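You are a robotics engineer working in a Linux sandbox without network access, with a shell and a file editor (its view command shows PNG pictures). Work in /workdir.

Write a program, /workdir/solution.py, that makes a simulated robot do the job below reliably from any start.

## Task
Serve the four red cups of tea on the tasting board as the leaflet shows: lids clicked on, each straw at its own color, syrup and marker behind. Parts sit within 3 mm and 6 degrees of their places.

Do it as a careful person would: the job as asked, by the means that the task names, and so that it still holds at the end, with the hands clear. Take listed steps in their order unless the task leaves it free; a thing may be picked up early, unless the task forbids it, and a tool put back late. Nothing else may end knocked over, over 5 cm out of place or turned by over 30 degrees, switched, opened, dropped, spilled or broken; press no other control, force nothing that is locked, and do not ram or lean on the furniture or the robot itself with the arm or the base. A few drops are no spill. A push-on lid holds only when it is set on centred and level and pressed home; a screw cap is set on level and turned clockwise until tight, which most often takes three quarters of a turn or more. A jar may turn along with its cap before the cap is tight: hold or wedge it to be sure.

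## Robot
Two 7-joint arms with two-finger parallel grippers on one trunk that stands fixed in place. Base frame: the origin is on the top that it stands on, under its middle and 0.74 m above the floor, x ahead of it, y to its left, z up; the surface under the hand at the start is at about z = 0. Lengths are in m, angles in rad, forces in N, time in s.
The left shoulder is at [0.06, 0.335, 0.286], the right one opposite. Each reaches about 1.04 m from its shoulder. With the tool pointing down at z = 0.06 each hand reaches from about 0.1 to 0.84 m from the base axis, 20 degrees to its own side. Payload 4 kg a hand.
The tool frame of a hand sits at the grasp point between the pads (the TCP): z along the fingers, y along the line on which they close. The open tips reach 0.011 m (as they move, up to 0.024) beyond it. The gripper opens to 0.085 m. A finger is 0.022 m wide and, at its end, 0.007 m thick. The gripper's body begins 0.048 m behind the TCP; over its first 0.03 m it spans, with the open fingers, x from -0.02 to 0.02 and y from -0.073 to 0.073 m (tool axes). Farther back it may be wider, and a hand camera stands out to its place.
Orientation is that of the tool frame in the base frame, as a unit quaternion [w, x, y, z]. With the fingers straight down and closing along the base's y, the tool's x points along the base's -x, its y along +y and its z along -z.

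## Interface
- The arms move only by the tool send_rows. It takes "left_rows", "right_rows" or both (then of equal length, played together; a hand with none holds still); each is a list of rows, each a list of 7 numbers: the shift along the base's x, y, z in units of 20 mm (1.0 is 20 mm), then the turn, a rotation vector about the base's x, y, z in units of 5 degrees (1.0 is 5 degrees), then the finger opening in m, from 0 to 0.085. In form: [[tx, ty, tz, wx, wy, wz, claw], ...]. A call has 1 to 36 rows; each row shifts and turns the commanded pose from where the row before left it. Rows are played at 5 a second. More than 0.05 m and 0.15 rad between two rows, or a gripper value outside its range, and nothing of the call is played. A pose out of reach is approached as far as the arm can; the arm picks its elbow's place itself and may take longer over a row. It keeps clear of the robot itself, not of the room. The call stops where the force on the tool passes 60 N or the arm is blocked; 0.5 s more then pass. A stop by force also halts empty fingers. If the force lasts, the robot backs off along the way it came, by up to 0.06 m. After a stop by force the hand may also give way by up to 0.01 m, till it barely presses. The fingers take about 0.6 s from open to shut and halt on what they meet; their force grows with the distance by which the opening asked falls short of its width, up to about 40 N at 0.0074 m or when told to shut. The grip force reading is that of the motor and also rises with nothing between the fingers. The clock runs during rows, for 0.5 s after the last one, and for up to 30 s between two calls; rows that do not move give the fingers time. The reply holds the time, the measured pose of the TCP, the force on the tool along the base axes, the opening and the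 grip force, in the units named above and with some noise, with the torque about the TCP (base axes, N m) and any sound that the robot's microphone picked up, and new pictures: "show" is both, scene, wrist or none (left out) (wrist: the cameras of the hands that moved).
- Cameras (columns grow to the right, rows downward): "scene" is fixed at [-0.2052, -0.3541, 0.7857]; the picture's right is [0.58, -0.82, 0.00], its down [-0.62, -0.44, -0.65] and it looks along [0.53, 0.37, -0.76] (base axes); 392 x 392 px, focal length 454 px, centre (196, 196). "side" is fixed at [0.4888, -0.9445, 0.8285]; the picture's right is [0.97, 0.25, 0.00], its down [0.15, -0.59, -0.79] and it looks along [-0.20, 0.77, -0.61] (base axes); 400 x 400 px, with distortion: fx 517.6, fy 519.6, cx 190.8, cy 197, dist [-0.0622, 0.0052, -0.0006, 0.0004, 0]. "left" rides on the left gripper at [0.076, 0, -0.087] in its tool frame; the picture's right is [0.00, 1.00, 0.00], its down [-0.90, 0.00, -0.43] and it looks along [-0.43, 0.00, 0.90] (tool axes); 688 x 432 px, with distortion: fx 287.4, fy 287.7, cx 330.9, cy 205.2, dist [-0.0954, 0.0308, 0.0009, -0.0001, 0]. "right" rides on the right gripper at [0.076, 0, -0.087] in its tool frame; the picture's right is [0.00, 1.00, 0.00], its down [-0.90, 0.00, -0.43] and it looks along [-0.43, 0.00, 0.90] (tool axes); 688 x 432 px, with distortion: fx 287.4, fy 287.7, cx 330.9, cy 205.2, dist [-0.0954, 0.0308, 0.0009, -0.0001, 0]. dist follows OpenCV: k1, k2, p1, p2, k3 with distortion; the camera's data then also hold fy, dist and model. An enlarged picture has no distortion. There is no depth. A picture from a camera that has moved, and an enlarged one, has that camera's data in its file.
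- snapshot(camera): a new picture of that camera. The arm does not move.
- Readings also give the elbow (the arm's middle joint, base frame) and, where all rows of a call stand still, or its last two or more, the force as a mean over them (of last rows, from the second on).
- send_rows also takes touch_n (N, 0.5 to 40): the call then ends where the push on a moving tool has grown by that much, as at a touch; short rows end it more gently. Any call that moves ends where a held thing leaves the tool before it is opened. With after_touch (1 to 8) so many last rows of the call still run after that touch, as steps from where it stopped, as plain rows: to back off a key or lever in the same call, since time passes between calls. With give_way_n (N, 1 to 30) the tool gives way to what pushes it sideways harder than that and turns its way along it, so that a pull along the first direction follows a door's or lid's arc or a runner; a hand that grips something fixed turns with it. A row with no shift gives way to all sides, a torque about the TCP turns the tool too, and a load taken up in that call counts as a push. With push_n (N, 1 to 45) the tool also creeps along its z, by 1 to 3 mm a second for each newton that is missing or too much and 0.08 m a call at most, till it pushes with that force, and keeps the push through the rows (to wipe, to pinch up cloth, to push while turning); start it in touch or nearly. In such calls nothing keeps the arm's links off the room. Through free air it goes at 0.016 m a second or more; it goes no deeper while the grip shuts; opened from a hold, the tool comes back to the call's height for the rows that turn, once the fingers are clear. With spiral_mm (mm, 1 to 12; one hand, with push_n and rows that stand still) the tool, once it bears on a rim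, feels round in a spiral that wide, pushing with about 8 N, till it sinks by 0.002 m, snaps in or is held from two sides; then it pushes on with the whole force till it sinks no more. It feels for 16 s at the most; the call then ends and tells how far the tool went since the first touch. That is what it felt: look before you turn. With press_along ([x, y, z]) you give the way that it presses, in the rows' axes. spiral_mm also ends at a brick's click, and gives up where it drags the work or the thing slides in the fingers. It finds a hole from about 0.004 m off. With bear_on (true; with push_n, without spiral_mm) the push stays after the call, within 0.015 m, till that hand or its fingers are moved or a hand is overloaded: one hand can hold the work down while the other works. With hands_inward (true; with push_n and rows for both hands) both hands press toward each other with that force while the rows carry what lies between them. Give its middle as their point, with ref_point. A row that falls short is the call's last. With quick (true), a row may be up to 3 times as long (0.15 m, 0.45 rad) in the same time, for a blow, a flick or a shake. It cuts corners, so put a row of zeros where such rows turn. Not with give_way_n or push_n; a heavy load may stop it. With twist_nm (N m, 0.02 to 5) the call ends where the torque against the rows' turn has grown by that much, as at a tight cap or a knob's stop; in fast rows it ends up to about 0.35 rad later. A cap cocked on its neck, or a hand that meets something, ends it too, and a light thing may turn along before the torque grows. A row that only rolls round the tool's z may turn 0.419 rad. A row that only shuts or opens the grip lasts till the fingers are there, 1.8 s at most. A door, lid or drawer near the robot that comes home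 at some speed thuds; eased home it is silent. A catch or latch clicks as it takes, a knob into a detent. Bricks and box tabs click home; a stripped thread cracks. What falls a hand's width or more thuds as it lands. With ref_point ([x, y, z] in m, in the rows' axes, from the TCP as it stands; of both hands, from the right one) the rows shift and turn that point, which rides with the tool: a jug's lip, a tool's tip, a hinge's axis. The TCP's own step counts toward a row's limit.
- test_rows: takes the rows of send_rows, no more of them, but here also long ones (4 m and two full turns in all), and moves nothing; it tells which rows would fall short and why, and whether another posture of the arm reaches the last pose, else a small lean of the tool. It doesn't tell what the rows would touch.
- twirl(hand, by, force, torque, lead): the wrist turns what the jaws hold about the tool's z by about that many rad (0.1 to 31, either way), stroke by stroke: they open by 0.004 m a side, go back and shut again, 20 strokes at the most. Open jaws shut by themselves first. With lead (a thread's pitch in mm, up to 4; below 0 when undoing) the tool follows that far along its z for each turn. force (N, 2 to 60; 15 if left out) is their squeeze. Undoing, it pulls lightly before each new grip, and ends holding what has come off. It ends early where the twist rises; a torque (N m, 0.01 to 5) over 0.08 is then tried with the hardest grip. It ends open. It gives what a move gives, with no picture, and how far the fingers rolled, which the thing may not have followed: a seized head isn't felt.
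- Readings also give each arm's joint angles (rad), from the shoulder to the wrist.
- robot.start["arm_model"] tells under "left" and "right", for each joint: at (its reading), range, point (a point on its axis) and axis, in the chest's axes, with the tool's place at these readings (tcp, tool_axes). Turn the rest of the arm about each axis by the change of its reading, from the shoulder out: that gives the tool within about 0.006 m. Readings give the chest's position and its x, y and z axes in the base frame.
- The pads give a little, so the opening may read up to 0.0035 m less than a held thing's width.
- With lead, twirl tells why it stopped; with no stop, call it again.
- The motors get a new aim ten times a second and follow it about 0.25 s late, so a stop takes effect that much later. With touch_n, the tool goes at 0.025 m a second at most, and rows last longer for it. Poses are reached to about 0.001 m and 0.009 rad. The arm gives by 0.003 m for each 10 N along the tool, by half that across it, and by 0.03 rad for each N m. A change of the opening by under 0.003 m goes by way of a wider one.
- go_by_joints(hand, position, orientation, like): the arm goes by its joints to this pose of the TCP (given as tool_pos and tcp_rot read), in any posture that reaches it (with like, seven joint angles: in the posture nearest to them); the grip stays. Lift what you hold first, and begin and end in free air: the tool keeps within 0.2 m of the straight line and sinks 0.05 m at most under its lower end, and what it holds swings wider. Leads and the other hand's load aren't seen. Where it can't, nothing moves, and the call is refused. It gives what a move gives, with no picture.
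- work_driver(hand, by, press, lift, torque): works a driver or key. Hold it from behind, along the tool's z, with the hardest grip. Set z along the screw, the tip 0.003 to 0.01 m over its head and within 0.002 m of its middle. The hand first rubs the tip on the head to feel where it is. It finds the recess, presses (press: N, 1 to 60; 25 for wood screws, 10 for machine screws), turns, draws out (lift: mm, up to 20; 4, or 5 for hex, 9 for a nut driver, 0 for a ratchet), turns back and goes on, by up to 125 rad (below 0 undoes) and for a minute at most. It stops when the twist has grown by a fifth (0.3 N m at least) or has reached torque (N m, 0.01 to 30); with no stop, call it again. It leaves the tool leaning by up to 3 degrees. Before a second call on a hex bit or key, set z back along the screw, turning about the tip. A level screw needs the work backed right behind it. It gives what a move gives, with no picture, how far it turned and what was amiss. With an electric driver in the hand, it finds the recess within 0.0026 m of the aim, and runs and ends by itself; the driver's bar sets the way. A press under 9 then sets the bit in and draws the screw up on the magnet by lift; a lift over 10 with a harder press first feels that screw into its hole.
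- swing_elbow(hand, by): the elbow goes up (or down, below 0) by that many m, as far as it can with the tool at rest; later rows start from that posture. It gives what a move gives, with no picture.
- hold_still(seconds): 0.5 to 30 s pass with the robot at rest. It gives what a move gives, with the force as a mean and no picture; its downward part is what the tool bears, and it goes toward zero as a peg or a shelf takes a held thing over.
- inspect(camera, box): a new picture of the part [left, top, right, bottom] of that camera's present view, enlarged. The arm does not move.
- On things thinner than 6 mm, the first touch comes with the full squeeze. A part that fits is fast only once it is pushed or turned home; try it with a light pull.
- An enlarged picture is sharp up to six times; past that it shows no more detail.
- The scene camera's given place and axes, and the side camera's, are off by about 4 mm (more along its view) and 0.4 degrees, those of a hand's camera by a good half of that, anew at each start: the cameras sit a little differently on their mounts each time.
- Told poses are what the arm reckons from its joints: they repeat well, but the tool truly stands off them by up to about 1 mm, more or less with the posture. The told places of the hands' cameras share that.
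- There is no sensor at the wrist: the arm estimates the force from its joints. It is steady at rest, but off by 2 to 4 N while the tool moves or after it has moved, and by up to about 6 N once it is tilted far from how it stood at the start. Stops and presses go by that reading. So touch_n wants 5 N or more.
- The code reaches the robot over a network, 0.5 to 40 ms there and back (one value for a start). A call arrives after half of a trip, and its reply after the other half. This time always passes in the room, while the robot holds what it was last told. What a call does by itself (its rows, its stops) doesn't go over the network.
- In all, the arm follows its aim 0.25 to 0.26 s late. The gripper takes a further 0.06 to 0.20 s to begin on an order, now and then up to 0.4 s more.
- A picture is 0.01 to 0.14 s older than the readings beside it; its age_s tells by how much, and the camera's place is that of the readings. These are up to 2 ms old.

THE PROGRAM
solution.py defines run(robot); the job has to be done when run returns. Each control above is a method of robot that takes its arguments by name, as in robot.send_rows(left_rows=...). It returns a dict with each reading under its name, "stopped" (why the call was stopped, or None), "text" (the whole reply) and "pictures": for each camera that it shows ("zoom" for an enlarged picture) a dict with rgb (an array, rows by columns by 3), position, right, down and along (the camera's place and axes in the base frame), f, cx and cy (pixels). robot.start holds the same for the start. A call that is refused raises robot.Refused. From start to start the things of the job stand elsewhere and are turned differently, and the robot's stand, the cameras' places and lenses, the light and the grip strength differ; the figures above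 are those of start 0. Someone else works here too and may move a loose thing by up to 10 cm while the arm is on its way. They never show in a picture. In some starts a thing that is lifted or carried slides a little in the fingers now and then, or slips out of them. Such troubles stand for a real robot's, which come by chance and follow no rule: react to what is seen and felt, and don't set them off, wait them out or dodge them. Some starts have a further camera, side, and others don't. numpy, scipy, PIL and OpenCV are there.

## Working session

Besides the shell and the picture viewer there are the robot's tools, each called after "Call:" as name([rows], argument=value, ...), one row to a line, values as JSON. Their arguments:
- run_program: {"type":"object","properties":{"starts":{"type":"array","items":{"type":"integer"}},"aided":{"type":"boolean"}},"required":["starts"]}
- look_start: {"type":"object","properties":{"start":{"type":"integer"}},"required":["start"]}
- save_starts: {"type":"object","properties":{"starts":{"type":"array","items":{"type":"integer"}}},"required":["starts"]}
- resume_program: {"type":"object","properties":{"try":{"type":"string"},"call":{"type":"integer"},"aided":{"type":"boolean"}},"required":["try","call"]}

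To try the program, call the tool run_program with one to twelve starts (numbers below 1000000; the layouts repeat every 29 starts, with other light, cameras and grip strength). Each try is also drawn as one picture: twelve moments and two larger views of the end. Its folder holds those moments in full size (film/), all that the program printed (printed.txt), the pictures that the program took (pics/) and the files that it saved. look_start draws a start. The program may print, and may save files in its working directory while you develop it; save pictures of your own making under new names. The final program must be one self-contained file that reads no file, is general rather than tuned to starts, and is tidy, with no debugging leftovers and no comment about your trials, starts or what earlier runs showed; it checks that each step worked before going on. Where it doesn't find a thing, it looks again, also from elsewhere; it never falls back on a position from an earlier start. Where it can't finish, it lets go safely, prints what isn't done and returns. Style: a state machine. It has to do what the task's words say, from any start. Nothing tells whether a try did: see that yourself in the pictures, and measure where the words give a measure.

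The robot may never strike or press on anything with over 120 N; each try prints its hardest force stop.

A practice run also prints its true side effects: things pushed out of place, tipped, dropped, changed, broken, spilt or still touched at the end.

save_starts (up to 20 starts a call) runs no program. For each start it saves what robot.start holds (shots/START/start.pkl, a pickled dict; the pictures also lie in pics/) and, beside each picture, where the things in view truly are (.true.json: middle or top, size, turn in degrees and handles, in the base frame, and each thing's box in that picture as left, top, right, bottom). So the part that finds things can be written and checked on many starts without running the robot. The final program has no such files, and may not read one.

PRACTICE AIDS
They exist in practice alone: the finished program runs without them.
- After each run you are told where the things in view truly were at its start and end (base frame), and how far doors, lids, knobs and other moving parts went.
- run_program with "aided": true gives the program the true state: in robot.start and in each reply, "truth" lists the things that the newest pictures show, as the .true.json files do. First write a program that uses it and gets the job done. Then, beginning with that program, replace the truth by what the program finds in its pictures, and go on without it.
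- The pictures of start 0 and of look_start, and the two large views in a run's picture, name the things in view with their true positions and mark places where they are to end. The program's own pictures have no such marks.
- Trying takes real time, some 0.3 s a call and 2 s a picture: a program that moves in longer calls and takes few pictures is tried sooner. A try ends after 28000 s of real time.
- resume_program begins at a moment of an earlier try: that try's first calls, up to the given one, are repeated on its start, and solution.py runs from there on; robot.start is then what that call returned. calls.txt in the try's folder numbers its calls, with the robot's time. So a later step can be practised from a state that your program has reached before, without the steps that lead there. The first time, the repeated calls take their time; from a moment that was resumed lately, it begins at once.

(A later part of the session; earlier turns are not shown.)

Call:
run_program(starts=[156,157,158,159,160,161,162,163,164,165,166,167])

```text
start 156: the program ran to its end; ended at 888 s after 559 calls; force stops 0; side effects: none; picture: runs/077_start156/film.png
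truly, at the start (base frame, m): tasting board middle [0.241, -0.082, 0.016], turned -93.0 degrees; sample cup middle [0.434, 0.119, 0.049], turned -88.0 degrees; reusable straw middle [0.445, -0.28, 0.055], turned -90.0 degrees; sample cup middle [0.435, 0.043, 0.049], turned -90.0 degrees; reusable straw middle [0.445, -0.208, 0.055], turned -90.0 degrees; sample cup middle [0.435, -0.032, 0.049], turned -90.0 degrees; reusable straw middle [0.445, -0.316, 0.055], turned -90.0 degrees; sample cup middle [0.435, -0.107, 0.049], turned -90.0 degrees; reusable straw middle [0.445, -0.244, 0.055], turned -90.0 degrees; syrup bottle middle [0.378, -0.385, 0.038], turned -128.0 degrees; order marker middle [0.445, -0.352, 0.057], turned -90.0 degrees; cup lid middle [0.186, -0.329, 0.007], turned -91.0 degrees; cup lid middle [0.096, 0.11, 0.007], turned -7.0 degrees; cup lid middle [0.271, -0.33, 0.007], turned -75.0 degrees; cup lid middle [0.246, 0.163, 0.007], turned -54.0 degrees; leaflet middle [0.593, -0.134, 0.133], turned -90.0 degrees
truly, at the end (base frame, m): tasting board middle [0.241, -0.082, 0.016], turned -93.0 degrees; reusable straw middle [0.222, 0.032, 0.071], turned 0.0 degrees; sample cup middle [0.219, -0.043, 0.043], turned -151.0 degrees; reusable straw middle [0.219, -0.043, 0.071], turned 1.0 degrees; sample cup middle [0.215, -0.119, 0.043], turned -106.0 degrees; reusable straw middle [0.215, -0.119, 0.071], turned 15.0 degrees; sample cup middle [0.211, -0.194, 0.043], turned -44.0 degrees; reusable straw middle [0.211, -0.194, 0.071], turned 30.0 degrees; syrup bottle middle [0.287, -0.009, 0.052], turned -170.0 degrees; order marker middle [0.28, -0.159, 0.06], turned 105.0 degrees; cup lid middle [0.211, -0.194, 0.068], turned -75.0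 degrees; cup lid middle [0.219, -0.043, 0.068], turned 52.0 degrees; cup lid middle [0.215, -0.119, 0.068], turned -162.0 degrees; cup lid middle [0.222, 0.032, 0.068], turned 100.0 degrees; thumb knob middle [0.285, 0.481, 0.123], turned -90.0 degrees; bearing bridge middle [0.285, 0.425, 0.112], turned -90.0 degrees
carry: the right arm stopped: stopped in row 12 (right hand): the held thing left the tool; the commanded pose is now the measured one
grasp: the fingers met something on their way round the lid
carry: the right arm stopped: stopped in row 18 (right hand): the held thing left the tool; the commanded pose is now the measured one

start 157: the program ran to its end; ended at 566 s after 401 calls; force stops 0; side effects: none; picture: runs/077_start157/film.png
truly, at the start (base frame, m): tasting board middle [0.15, 0.016, 0.016], turned -91.0 degrees; sample cup middle [0.335, 0.218, 0.049], turned -90.0 degrees; reusable straw middle [0.345, -0.18, 0.055], turned -90.0 degrees; sample cup middle [0.335, 0.142, 0.049], turned -92.0 degrees; reusable straw middle [0.345, -0.108, 0.055], turned -90.0 degrees; sample cup middle [0.335, 0.068, 0.049], turned -90.0 degrees; reusable straw middle [0.345, -0.216, 0.055], turned -90.0 degrees; sample cup middle [0.335, -0.007, 0.049], turned -90.0 degrees; reusable straw middle [0.345, -0.144, 0.055], turned -90.0 degrees; syrup bottle middle [0.386, -0.072, 0.038], turned -170.0 degrees; order marker middle [0.345, -0.252, 0.057], turned -90.0 degrees; cup lid middle [0.073, -0.235, 0.007], turned -111.0 degrees; cup lid middle [0.013, 0.124, 0.007], turned -119.0 degrees; cup lid middle [0.271, -0.209, 0.007], turned 160.0 degrees; cup lid middle [0.231, 0.227, 0.007], turned -87.0 degrees; leaflet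 middle [0.529, 0.005, 0.133], turned -90.0 degrees
truly, at the end (base frame, m): tasting board middle [0.15, 0.016, 0.016], turned -91.0 degrees; sample cup middle [0.127, 0.129, 0.043], turned 46.0 degrees; reusable straw middle [0.127, 0.129, 0.071], turned 0.0 degrees; sample cup middle [0.125, 0.055, 0.043], turned 72.0 degrees; reusable straw middle [0.124, 0.055, 0.071], turned -90.0 degrees; sample cup middle [0.123, -0.022, 0.043], turned -135.0 degrees; reusable straw middle [0.123, -0.022, 0.071], turned -15.0 degrees; sample cup middle [0.121, -0.097, 0.043], turned -78.0 degrees; reusable straw middle [0.121, -0.097, 0.071], turned 180.0 degrees; syrup bottle middle [0.193, 0.089, 0.052], turned -170.0 degrees; order marker middle [0.19, -0.06, 0.06], turned 105.0 degrees; cup lid middle [0.123, -0.022, 0.068], turned 174.0 degrees; cup lid middle [0.125, 0.055, 0.068], turned 167.0 degrees; cup lid middle [0.121, -0.097, 0.068], turned -96.0 degrees; cup lid middle [0.127, 0.129, 0.068], turned 123.0 degrees; thumb knob middle [0.185, 0.581, 0.123], turned -90.0 degrees

start 158: the program ran to its end; ended at 636 s after 447 calls; force stops 0; side effects: none; picture: runs/077_start158/film.png
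truly, at the start (base frame, m): tasting board middle [0.298, -0.006, 0.016], turned -85.0 degrees; sample cup middle [0.435, 0.217, 0.049], turned -90.0 degrees; reusable straw middle [0.445, -0.18, 0.055], turned -90.0 degrees; sample cup middle [0.435, 0.142, 0.049], turned -90.0 degrees; reusable straw middle [0.445, -0.108, 0.055], turned -90.0 degrees; sample cup middle [0.435, 0.067, 0.049], turned -90.0 degrees; reusable straw middle [0.445, -0.216, 0.055], turned -90.0 degrees; sample cup middle [0.435, -0.008, 0.049], turned -90.0 degrees; reusable straw middle [0.445, -0.144, 0.055], turned -90.0 degrees; syrup bottle middle [0.119, -0.112, 0.038], turned 86.0 degrees; order marker middle [0.445, -0.252, 0.057], turned -90.0 degrees; cup lid middle [0.168, -0.186, 0.007], turned -98.0 degrees; cup lid middle [0.129, 0.223, 0.007], turned -125.0 degrees; cup lid middle [0.342, -0.236, 0.007], turned -97.0 degrees; cup lid middle [0.28, 0.256, 0.007], turned -42.0 degrees; leaflet middle [0.61, 0.036, 0.133], turned -90.0 degrees
truly, at the end (base frame, m): tasting board middle [0.298, -0.006, 0.016], turned -85.0 degrees; sample cup middle [0.263, 0.105, 0.043], turned -44.0 degrees; reusable straw middle [0.263, 0.104, 0.071], turned -180.0 degrees; sample cup middle [0.269, 0.029, 0.043], turned -96.0 degrees; reusable straw middle [0.269, 0.03, 0.071], turned 180.0 degrees; sample cup middle [0.275, -0.047, 0.043], turned -91.0 degrees; reusable straw middle [0.274, -0.047, 0.071], turned 0.0 degrees; sample cup middle [0.283, -0.121, 0.043], turned -151.0 degrees; reusable straw middle [0.283, -0.122, 0.071], turned -165.0 degrees; syrup bottle middle [0.332, 0.072, 0.052], turned 26.0 degrees; order marker middle [0.347, -0.076, 0.06], turned 90.0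 degrees; cup lid middle [0.275, -0.047, 0.068], turned 8.0 degrees; cup lid middle [0.269, 0.029, 0.068], turned 176.0 degrees; cup lid middle [0.283, -0.121, 0.068], turned -82.0 degrees; cup lid middle [0.263, 0.105, 0.068], turned -42.0 degrees; thumb knob middle [0.285, 0.581, 0.123], turned -90.0 degrees
carry: the right arm stopped: stopped in row 21 (right hand): the held thing left the tool; the commanded pose is now the measured one

start 159: the program ran to its end; ended at 596 s after 430 calls; force stops 0; side effects: none; picture: runs/077_start159/film.png
truly, at the start (base frame, m): tasting board middle [0.178, 0.012, 0.016], turned -86.0 degrees; sample cup middle [0.335, 0.218, 0.049], turned -90.0 degrees; reusable straw middle [0.345, -0.18, 0.055], turned -90.0 degrees; sample cup middle [0.335, 0.143, 0.049], turned -90.0 degrees; reusable straw middle [0.345, -0.108, 0.055], turned -90.0 degrees; sample cup middle [0.335, 0.068, 0.049], turned -90.0 degrees; reusable straw middle [0.345, -0.216, 0.055], turned -90.0 degrees; sample cup middle [0.336, -0.008, 0.049], turned -90.0 degrees; reusable straw middle [0.345, -0.144, 0.055], turned -90.0 degrees; syrup bottle middle [0.401, -0.242, 0.038], turned 14.0 degrees; order marker middle [0.345, -0.252, 0.057], turned -90.0 degrees; cup lid middle [0.159, -0.263, 0.007], turned -96.0 degrees; cup lid middle [0.154, 0.241, 0.007], turned 15.0 degrees; cup lid middle [0.249, -0.221, 0.007], turned -107.0 degrees; cup lid middle [0.251, 0.266, 0.007], turned -115.0 degrees; leaflet middle [0.485, 0.046, 0.133], turned -88.0 degrees
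truly, at the end (base frame, m): tasting board middle [0.178, 0.012, 0.016], turned -86.0 degrees; sample cup middle [0.144, 0.124, 0.043], turned 151.0 degrees; reusable straw middle [0.144, 0.124, 0.071], turned 0.0 degrees; sample cup middle [0.15, 0.049, 0.043], turned -150.0 degrees; reusable straw middle [0.15, 0.05, 0.071], turned 0.0 degrees; sample cup middle [0.154, -0.027, 0.043], turned -134.0 degrees; reusable straw middle [0.154, -0.027, 0.071], turned 0.0 degrees; sample cup middle [0.159, -0.102, 0.043], turned -151.0 degrees; reusable straw middle [0.159, -0.102, 0.071], turned 30.0 degrees; syrup bottle middle [0.215, 0.089, 0.052], turned 28.0 degrees; order marker middle [0.225, -0.06, 0.06], turned 90.0 degrees; cup lid middle [0.159, -0.102, 0.068], turned -127.0 degrees; cup lid middle [0.154, -0.027, 0.068], turned 31.0 degrees; cup lid middle [0.15, 0.049, 0.068], turned -76.0 degrees; cup lid middle [0.144, 0.124, 0.068], turned -129.0 degrees; thumb knob middle [0.185, 0.581, 0.123], turned -90.0 degrees

start 160: the program ran to its end; ended at 583 s after 417 calls; force stops 0; side effects: none; picture: runs/077_start160/film.png
truly, at the start (base frame, m): tasting board middle [0.3, -0.05, 0.016], turned -97.0 degrees; sample cup middle [0.435, 0.168, 0.049], turned -90.0 degrees; reusable straw middle [0.445, -0.23, 0.055], turned -90.0 degrees; sample cup middle [0.435, 0.093, 0.049], turned -90.0 degrees; reusable straw middle [0.445, -0.158, 0.055], turned -90.0 degrees; sample cup middle [0.435, 0.018, 0.049], turned -90.0 degrees; reusable straw middle [0.445, -0.266, 0.055], turned -90.0 degrees; sample cup middle [0.435, -0.057, 0.049], turned -90.0 degrees; reusable straw middle [0.445, -0.194, 0.055], turned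 -90.0 degrees; syrup bottle middle [0.121, -0.132, 0.038], turned -25.0 degrees; order marker middle [0.445, -0.302, 0.057], turned -90.0 degrees; cup lid middle [0.162, -0.244, 0.007], turned -98.0 degrees; cup lid middle [0.168, 0.202, 0.007], turned 42.0 degrees; cup lid middle [0.293, -0.287, 0.007], turned -93.0 degrees; cup lid middle [0.31, 0.206, 0.007], turned 1.0 degrees; thumb knob middle [0.285, 0.419, 0.123], turned -90.0 degrees
truly, at the end (base frame, m): tasting board middle [0.3, -0.05, 0.016], turned -97.0 degrees; sample cup middle [0.288, 0.065, 0.043], turned -153.0 degrees; reusable straw middle [0.288, 0.065, 0.071], turned 0.0 degrees; sample cup middle [0.279, -0.01, 0.043], turned -108.0 degrees; reusable straw middle [0.278, -0.009, 0.071], turned -165.0 degrees; sample cup middle [0.271, -0.084, 0.043], turned -107.0 degrees; reusable straw middle [0.271, -0.084, 0.071], turned 0.0 degrees; sample cup middle [0.262, -0.159, 0.043], turned -45.0 degrees; reusable straw middle [0.262, -0.159, 0.071], turned -180.0 degrees; syrup bottle middle [0.35, 0.02, 0.052], turned -24.0 degrees; order marker middle [0.333, -0.129, 0.06], turned 104.0 degrees; cup lid middle [0.271, -0.084, 0.068], turned 143.0 degrees; cup lid middle [0.279, -0.01, 0.068], turned -109.0 degrees; cup lid middle [0.262, -0.159, 0.068], turned -49.0 degrees; cup lid middle [0.288, 0.065, 0.068], turned -44.0 degrees; muddler middle [0.31, -0.573, 0.053], turned -90.0 degrees

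start 161: the program ran to its end; ended at 734 s after 508 calls; force stops 0; side effects: none; picture: runs/077_start161/film.png
truly, at the start (base frame, m): tasting board middle [0.215, -0.011, 0.016], turned -90.0 degrees; sample cup middle [0.385, 0.218, 0.049], turned -90.0 degrees; reusable straw middle [0.395, -0.18, 0.055], turned -90.0 degrees; sample cup middle [0.385, 0.143, 0.049], turned -90.0 degrees; reusable straw middle [0.395, -0.108, 0.055], turned -90.0 degrees; sample cup middle [0.385, 0.068, 0.049], turned -90.0 degrees; reusable straw middle [0.395, -0.216, 0.055], turned -90.0 degrees; sample cup middle [0.386, -0.007, 0.049], turned -88.0 degrees; reusable straw middle [0.395, -0.144, 0.055], turned -90.0 degrees; syrup bottle middle [0.437, -0.319, 0.038], turned 33.0 degrees; order marker middle [0.395, -0.252, 0.057], turned -90.0 degrees; cup lid middle [0.088, -0.14, 0.007], turned -73.0 degrees; cup lid middle [0.095, 0.124, 0.007], turned 97.0 degrees; cup lid middle [0.26, -0.262, 0.007], turned -114.0 degrees; cup lid middle [0.288, 0.228, 0.007], turned -73.0 degrees; leaflet middle [0.547, -0.014, 0.133], turned -93.0 degrees
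truly, at the end (base frame, m): tasting board middle [0.215, -0.011, 0.016], turned -90.0 degrees; sample cup middle [0.188, 0.103, 0.043], turned 150.0 degrees; reusable straw middle [0.188, 0.102, 0.071], turned 0.0 degrees; sample cup middle [0.189, 0.029, 0.043], turned -93.0 degrees; reusable straw middle [0.188, 0.028, 0.071], turned -75.0 degrees; sample cup middle [0.19, -0.048, 0.043], turned -152.0 degrees; reusable straw middle [0.19, -0.048, 0.071], turned 0.0 degrees; sample cup middle [0.191, -0.124, 0.043], turned -28.0 degrees; reusable straw middle [0.19, -0.124, 0.071], turned -75.0 degrees; syrup bottle middle [0.258, 0.064, 0.052], turned 63.0 degrees; order marker middle [0.257, -0.086, 0.06], turned 90.0 degrees; cup lid middle [0.19, -0.048, 0.068], turned -14.0 degrees; cup lid middle [0.189, 0.029, 0.068], turned -38.0 degrees; cup lid middle [0.191, -0.124, 0.068], turned -54.0 degrees; cup lid middle [0.188, 0.103, 0.068], turned -163.0 degrees; bearing bridge middle [0.235, 0.525, 0.112], turned -90.0 degrees
carry: the right arm stopped: stopped in row 24 (right hand): the held thing left the tool; the commanded pose is now the measured one
aim: the straw can't be made out in the fingers
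aim: the straw can't be made out in the fingers
aim: the straw can't be made out in the fingers
aim: the straw can't be made out in the fingers

start 162: the program ran to its end; ended at 557 s after 411 calls; force stops 0; side effects: none; picture: runs/077_start162/film.png
truly, at the start (base frame, m): tasting board middle [0.253, -0.039, 0.016], turned -95.0 degrees; sample cup middle [0.435, 0.167, 0.049], turned -90.0 degrees; reusable straw middle [0.445, -0.23, 0.055], turned -90.0 degrees; sample cup middle [0.435, 0.092, 0.049], turned -90.0 degrees; reusable straw middle [0.445, -0.158, 0.055], turned -90.0 degrees; sample cup middle [0.435, 0.017, 0.049], turned -90.0 degrees; reusable straw middle [0.445, -0.266, 0.055], turned -90.0 degrees; sample cup middle [0.435, -0.058, 0.049], turned -90.0 degrees; reusable straw middle [0.445, -0.194, 0.055], turned -90.0 degrees; syrup bottle middle [0.455, -0.12, 0.038], turned -160.0 degrees; order marker middle [0.445, -0.302, 0.057], turned -90.0 degrees; cup lid middle [0.224, -0.257, 0.007], turned -81.0 degrees; cup lid middle [0.251, 0.202, 0.007], turned -72.0 degrees; cup lid middle [0.333, -0.252, 0.007], turned -90.0 degrees; cup lid middle [0.348, 0.192, 0.007], turned -121.0 degrees; leaflet middle [0.62, -0.069, 0.133], turned -89.0 degrees
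truly, at the end (base frame, m): tasting board middle [0.253, -0.039, 0.016], turned -95.0 degrees; sample cup middle [0.236, 0.077, 0.043], turned -57.0 degrees; reusable straw middle [0.236, 0.077, 0.071], turned 18.0 degrees; sample cup middle [0.231, 0.001, 0.043], turned -152.0 degrees; reusable straw middle [0.232, 0.002, 0.071], turned 0.0 degrees; sample cup middle [0.225, -0.074, 0.043], turned -106.0 degrees; reusable straw middle [0.225, -0.075, 0.071], turned 0.0 degrees; sample cup middle [0.218, -0.15, 0.043], turned -119.0 degrees; reusable straw middle [0.218, -0.15, 0.071], turned 81.0 degrees; syrup bottle middle [0.301, 0.032, 0.052], turned -157.0 degrees; order marker middle [0.288, -0.117, 0.06], turned 105.0 degrees; cup lid middle [0.218, -0.15, 0.068], turned -110.0 degrees; cup lid middle [0.231, 0.001, 0.068], turned -57.0 degrees; cup lid middle [0.225, -0.074, 0.068], turned -105.0 degrees; cup lid middle [0.236, 0.077, 0.068], turned 167.0 degrees; thumb knob middle [0.285, 0.531, 0.123], turned -90.0 degrees

start 163: the program ran to its end; ended at 605 s after 412 calls; force stops 0; side effects: none; picture: runs/077_start163/film.png
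truly, at the start (base frame, m): tasting board middle [0.264, -0.014, 0.016], turned -92.0 degrees; sample cup middle [0.385, 0.218, 0.049], turned -90.0 degrees; reusable straw middle [0.395, -0.18, 0.055], turned -90.0 degrees; sample cup middle [0.385, 0.143, 0.049], turned -90.0 degrees; reusable straw middle [0.395, -0.108, 0.055], turned -90.0 degrees; sample cup middle [0.385, 0.068, 0.049], turned -90.0 degrees; reusable straw middle [0.395, -0.216, 0.055], turned -90.0 degrees; sample cup middle [0.385, -0.007, 0.049], turned -90.0 degrees; reusable straw middle [0.395, -0.144, 0.055], turned -90.0 degrees; syrup bottle middle [0.163, -0.28, 0.038], turned -69.0 degrees; order marker middle [0.395, -0.252, 0.057], turned -90.0 degrees; cup lid middle [0.12, -0.166, 0.007], turned -119.0 degrees; cup lid middle [0.151, 0.194, 0.007], turned -88.0 degrees; cup lid middle [0.329, -0.233, 0.007], turned -81.0 degrees; cup lid middle [0.299, 0.237, 0.007], turned -71.0 degrees; leaflet middle [0.551, 0.037, 0.133], turned -94.0 degrees
truly, at the end (base frame, m): tasting board middle [0.264, -0.014, 0.016], turned -92.0 degrees; sample cup middle [0.241, 0.1, 0.043], turned -60.0 degrees; reusable straw middle [0.242, 0.1, 0.071], turned 165.0 degrees; sample cup middle [0.24, 0.023, 0.043], turned -149.0 degrees; reusable straw middle [0.239, 0.023, 0.071], turned -180.0 degrees; sample cup middle [0.238, -0.05, 0.043], turned -92.0 degrees; reusable straw middle [0.238, -0.05, 0.071], turned -165.0 degrees; sample cup middle [0.235, -0.125, 0.043], turned -30.0 degrees; reusable straw middle [0.395, -0.144, 0.055], turned -90.0 degrees; syrup bottle middle [0.309, 0.06, 0.052], turned -84.0 degrees; order marker middle [0.304, -0.09, 0.06], turned 100.0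 degrees; cup lid middle [0.238, -0.05, 0.068], turned -75.0 degrees; cup lid middle [0.24, 0.023, 0.068], turned 162.0 degrees; cup lid middle [0.341, -0.178, 0.022], turned -114.0 degrees; cup lid middle [0.241, 0.1, 0.068], turned -173.0 degrees; bearing bridge middle [0.235, 0.525, 0.112], turned -90.0 degrees
carry: the left arm stopped: stopped in row 15 (left hand): the held thing left the tool; the commanded pose is now the measured one
not done: the lid at pink
not done: the pink straw

start 164: the program ran to its end; ended at 558 s after 401 calls; force stops 0; side effects: none; picture: runs/077_start164/film.png
truly, at the start (base frame, m): tasting board middle [0.218, -0.001, 0.016], turned -105.0 degrees; sample cup middle [0.385, 0.218, 0.049], turned -90.0 degrees; reusable straw middle [0.395, -0.18, 0.055], turned -90.0 degrees; sample cup middle [0.385, 0.143, 0.049], turned -90.0 degrees; reusable straw middle [0.395, -0.108, 0.055], turned -90.0 degrees; sample cup middle [0.385, 0.068, 0.049], turned -90.0 degrees; reusable straw middle [0.395, -0.216, 0.055], turned -90.0 degrees; sample cup middle [0.385, -0.007, 0.049], turned -90.0 degrees; reusable straw middle [0.395, -0.144, 0.055], turned -90.0 degrees; syrup bottle middle [0.448, -0.235, 0.038], turned 177.0 degrees; order marker middle [0.395, -0.252, 0.057], turned -90.0 degrees; cup lid middle [0.159, -0.219, 0.007], turned -111.0 degrees; cup lid middle [0.183, 0.226, 0.007], turned -75.0 degrees; cup lid middle [0.29, -0.235, 0.007], turned -102.0 degrees; cup lid middle [0.268, 0.21, 0.007], turned -91.0 degrees; leaflet middle [0.579, 0.005, 0.133], turned -90.0 degrees
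truly, at the end (base frame, m): tasting board middle [0.218, -0.001, 0.016], turned -105.0 degrees; sample cup middle [0.222, 0.116, 0.043], turned 142.0 degrees; reusable straw middle [0.221, 0.117, 0.071], turned 165.0 degrees; sample cup middle [0.203, 0.044, 0.043], turned -108.0 degrees; reusable straw middle [0.203, 0.044, 0.071], turned -180.0 degrees; sample cup middle [0.185, -0.031, 0.043], turned -153.0 degrees; reusable straw middle [0.185, -0.031, 0.071], turned 180.0 degrees; sample cup middle [0.163, -0.103, 0.043], turned -45.0 degrees; reusable straw middle [0.163, -0.104, 0.071], turned -165.0 degrees; syrup bottle middle [0.278, 0.06, 0.052], turned -33.0 degrees; order marker middle [0.239, -0.084, 0.06], turned 90.0 degrees; cup lid middle [0.163, -0.103, 0.068], turned 130.0 degrees; cup lid middle [0.203, 0.044, 0.068], turned -74.0 degrees; cup lid middle [0.185, -0.031, 0.068], turned -57.0 degrees; cup lid middle [0.222, 0.116, 0.068], turned 74.0 degrees; thumb knob middle [0.235, 0.581, 0.123], turned -90.0 degrees

start 165: the program ran to its end; ended at 684 s after 455 calls; force stops 0; side effects: none; picture: runs/077_start165/film.png
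truly, at the start (base frame, m): tasting board middle [0.242, 0.003, 0.016], turned -95.0 degrees; sample cup middle [0.385, 0.218, 0.049], turned -90.0 degrees; reusable straw middle [0.395, -0.18, 0.055], turned -90.0 degrees; sample cup middle [0.385, 0.143, 0.049], turned -90.0 degrees; reusable straw middle [0.395, -0.108, 0.055], turned -90.0 degrees; sample cup middle [0.385, 0.068, 0.049], turned -90.0 degrees; reusable straw middle [0.395, -0.216, 0.055], turned -90.0 degrees; sample cup middle [0.385, -0.007, 0.049], turned -90.0 degrees; reusable straw middle [0.395, -0.144, 0.055], turned -90.0 degrees; syrup bottle middle [0.263, -0.293, 0.038], turned 117.0 degrees; order marker middle [0.395, -0.252, 0.057], turned -90.0 degrees; cup lid middle [0.103, -0.183, 0.007], turned -95.0 degrees; cup lid middle [0.116, 0.237, 0.007], turned -81.0 degrees; cup lid middle [0.296, -0.208, 0.007], turned -111.0 degrees; cup lid middle [0.279, 0.25, 0.007], turned 132.0 degrees; leaflet middle [0.559, -0.048, 0.133], turned -90.0 degrees
truly, at the end (base frame, m): tasting board middle [0.242, 0.003, 0.016], turned -95.0 degrees; sample cup middle [0.225, 0.117, 0.043], turned 160.0 degrees; reusable straw middle [0.225, 0.117, 0.071], turned 0.0 degrees; sample cup middle [0.22, 0.043, 0.043], turned -79.0 degrees; reusable straw middle [0.219, 0.043, 0.071], turned 0.0 degrees; sample cup middle [0.214, -0.033, 0.043], turned -150.0 degrees; reusable straw middle [0.214, -0.033, 0.071], turned 0.0 degrees; sample cup middle [0.207, -0.108, 0.043], turned -45.0 degrees; reusable straw middle [0.207, -0.108, 0.071], turned 15.0 degrees; syrup bottle middle [0.29, 0.074, 0.052], turned 57.0 degrees; order marker middle [0.277, -0.075, 0.06], turned 90.0 degrees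; cup lid middle [0.214, -0.033, 0.068], turned 160.0 degrees; cup lid middle [0.22, 0.043, 0.068], turned -128.0 degrees; cup lid middle [0.207, -0.108, 0.068], turned -140.0 degrees; cup lid middle [0.225, 0.117, 0.068], turned 136.0 degrees; muddler middle [0.26, -0.523, 0.053], turned -90.0 degrees
carry: the left arm stopped: stopped in row 9 (left hand): the held thing left the tool; the commanded pose is now the measured one

start 166: the program ran to its end; ended at 585 s after 427 calls; force stops 0; side effects: none; picture: runs/077_start166/film.png
truly, at the start (base frame, m): tasting board middle [0.289, -0.038, 0.016], turned -96.0 degrees; sample cup middle [0.435, 0.167, 0.049], turned -90.0 degrees; reusable straw middle [0.445, -0.23, 0.055], turned -90.0 degrees; sample cup middle [0.435, 0.092, 0.049], turned -90.0 degrees; reusable straw middle [0.445, -0.158, 0.055], turned -90.0 degrees; sample cup middle [0.435, 0.017, 0.049], turned -90.0 degrees; reusable straw middle [0.445, -0.266, 0.055], turned -90.0 degrees; sample cup middle [0.435, -0.058, 0.049], turned -90.0 degrees; reusable straw middle [0.445, -0.194, 0.055], turned -90.0 degrees; syrup bottle middle [0.179, -0.242, 0.038], turned 6.0 degrees; order marker middle [0.445, -0.302, 0.057], turned -90.0 degrees; cup lid middle [0.252, -0.245, 0.007], turned -91.0 degrees; cup lid middle [0.158, 0.207, 0.007], turned 131.0 degrees; cup lid middle [0.343, -0.251, 0.007], turned -114.0 degrees; cup lid middle [0.308, 0.193, 0.007], turned -166.0 degrees; leaflet middle [0.598, -0.029, 0.133], turned -92.0 degrees
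truly, at the end (base frame, m): tasting board middle [0.289, -0.038, 0.016], turned -96.0 degrees; sample cup middle [0.276, 0.078, 0.043], turned -28.0 degrees; reusable straw middle [0.275, 0.077, 0.071], turned 1.0 degrees; sample cup middle [0.267, 0.001, 0.043], turned -151.0 degrees; reusable straw middle [0.267, 0.001, 0.071], turned 15.0 degrees; sample cup middle [0.26, -0.073, 0.043], turned -108.0 degrees; reusable straw middle [0.261, -0.072, 0.071], turned 0.0 degrees; sample cup middle [0.251, -0.148, 0.043], turned -45.0 degrees; reusable straw middle [0.251, -0.148, 0.071], turned 0.0 degrees; syrup bottle middle [0.339, 0.032, 0.052], turned -159.0 degrees; order marker middle [0.323, -0.117, 0.06], turned 104.0 degrees; cup lid middle [0.251, -0.148, 0.068], turned -90.0 degrees; cup lid middle [0.267, 0.001, 0.068], turned -20.0 degrees; cup lid middle [0.26, -0.073, 0.068], turned 171.0 degrees; cup lid middle [0.276, 0.078, 0.068], turned 178.0 degrees; thumb knob middle [0.285, 0.531, 0.123], turned -90.0 degrees

start 167: the program ran to its end; ended at 602 s after 443 calls; force stops 0; side effects: none; picture: runs/077_start167/film.png
truly, at the start (base frame, m): tasting board middle [0.24, -0.332, 0.016], turned -85.0 degrees; sample cup middle [0.436, -0.133, 0.049], turned -86.0 degrees; reusable straw middle [0.445, -0.53, 0.055], turned -90.0 degrees; sample cup middle [0.435, -0.207, 0.049], turned -90.0 degrees; reusable straw middle [0.445, -0.458, 0.055], turned -90.0 degrees; sample cup middle [0.435, -0.282, 0.049], turned -90.0 degrees; reusable straw middle [0.445, -0.566, 0.055], turned -90.0 degrees; sample cup middle [0.435, -0.357, 0.049], turned -90.0 degrees; reusable straw middle [0.445, -0.494, 0.055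], turned -90.0 degrees; syrup bottle middle [0.076, -0.63, 0.038], turned 72.0 degrees; order marker middle [0.445, -0.602, 0.057], turned -90.0 degrees; cup lid middle [0.194, -0.584, 0.007], turned -19.0 degrees; cup lid middle [0.234, -0.113, 0.007], turned -111.0 degrees; cup lid middle [0.295, -0.61, 0.007], turned -99.0 degrees; cup lid middle [0.35, -0.115, 0.007], turned -107.0 degrees; leaflet middle [0.604, 0.195, 0.133], turned -90.0 degrees
truly, at the end (base frame, m): tasting board middle [0.24, -0.332, 0.016], turned -85.0 degrees; sample cup middle [0.206, -0.223, 0.043], turned -146.0 degrees; reusable straw middle [0.206, -0.223, 0.071], turned -15.0 degrees; sample cup middle [0.212, -0.298, 0.043], turned -85.0 degrees; reusable straw middle [0.212, -0.298, 0.071], turned 0.0 degrees; sample cup middle [0.218, -0.371, 0.043], turned -122.0 degrees; reusable straw middle [0.219, -0.371, 0.071], turned 79.0 degrees; sample cup middle [0.224, -0.448, 0.043], turned -104.0 degrees; reusable straw middle [0.224, -0.447, 0.071], turned -75.0 degrees; syrup bottle middle [0.276, -0.255, 0.052], turned -153.0 degrees; order marker middle [0.287, -0.403, 0.06], turned 75.0 degrees; cup lid middle [0.224, -0.448, 0.068], turned 27.0 degrees; cup lid middle [0.206, -0.223, 0.068], turned -49.0 degrees; cup lid middle [0.218, -0.371, 0.068], turned -26.0 degrees; cup lid middle [0.212, -0.298, 0.068], turned -16.0 degrees; dropper bottle middle [0.31, -0.815, 0.038], turned -90.0 degrees
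carry: the left arm stopped: stopped in row 9 (left hand): the held thing left the tool; the commanded pose is now the measured one
```

View /workdir/runs/077_start163/film.png

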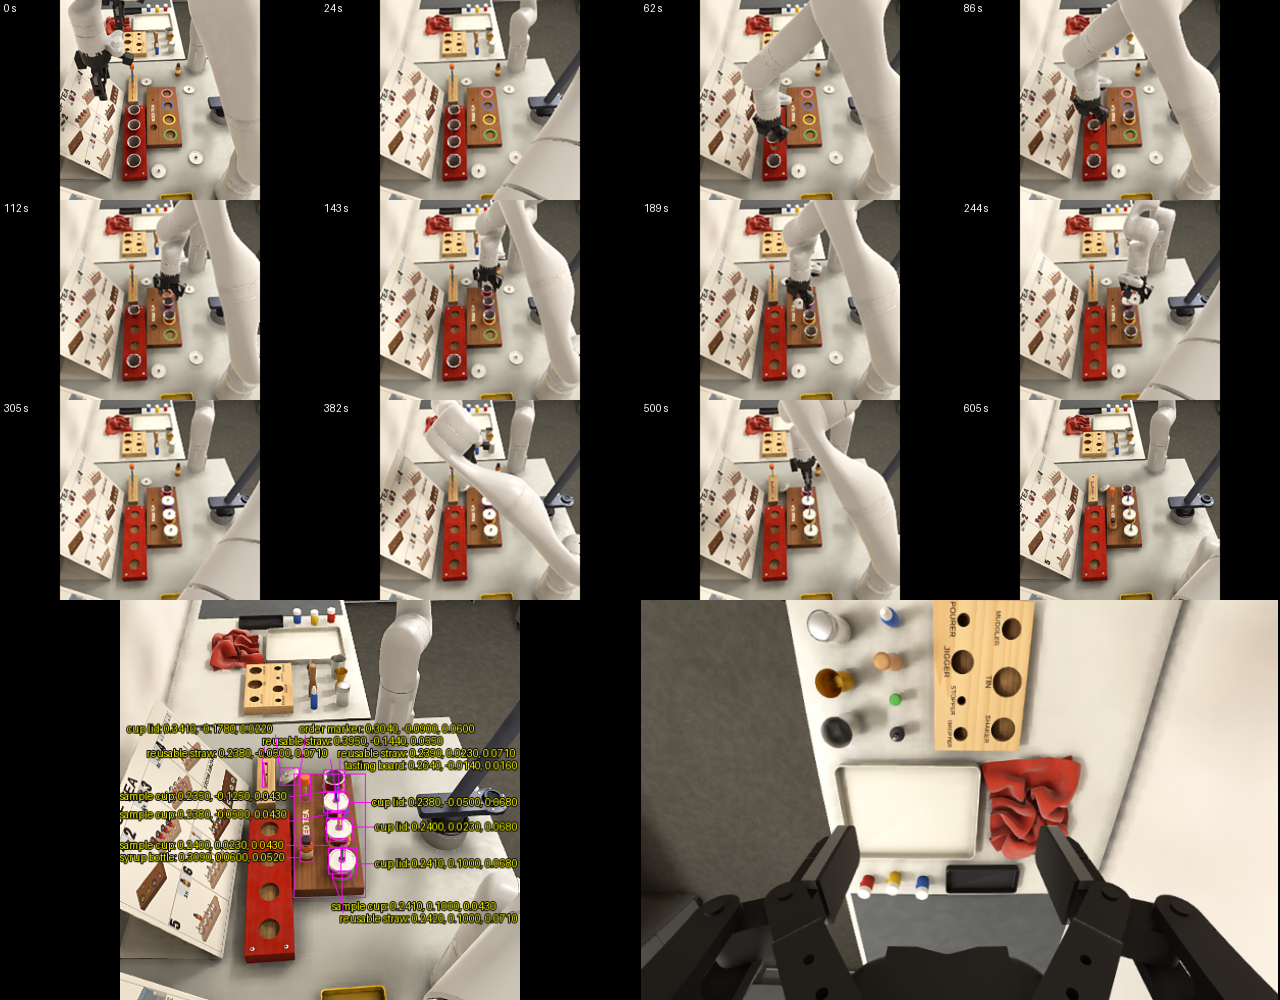

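```bash
cd /workdir && wc -l src/*.py && cat runs/077_start163/printed.txt && ls runs/077_start163/pics | wc -l && grep -n "left the tool" runs/077_start163/calls.txt | head; head -5 runs/077_start163/calls.txt | cut -c1-250
```

```text
   228 src/a_geometry.py
   151 src/b_pictures.py
   262 src/c_outlines.py
    37 src/d_kinds.py
   253 src/e_search.py
   253 src/f_arm.py
   428 src/g_scene.py
   349 src/h_planner.py
   535 src/k_job.py
    19 src/r_res.py
    24 src/v_offer.py
     7 src/w_boss.py
     8 src/w_lids.py
    10 src/w_look.py
     7 src/w_off.py
     7 src/w_press.py
    21 src/w_slot.py
     2 src/w_sticks.py
     7 src/w_straws.py
    33 src/x_gather.py
    24 src/y_drop.py
    11 src/y_press.py
    26 src/y_stat.py
   104 src/z_debug.py
  2806 total
carry: the left arm stopped: stopped in row 15 (left hand): the held thing left the tool; the commanded pose is now the measured one
not done: the lid at pink
not done: the pink straw
206
1 0.1 s test_rows
2 5.0 s send_rows
3 5.1 s test_rows
4 7.1 s send_rows
5 7.1 s snapshot
```

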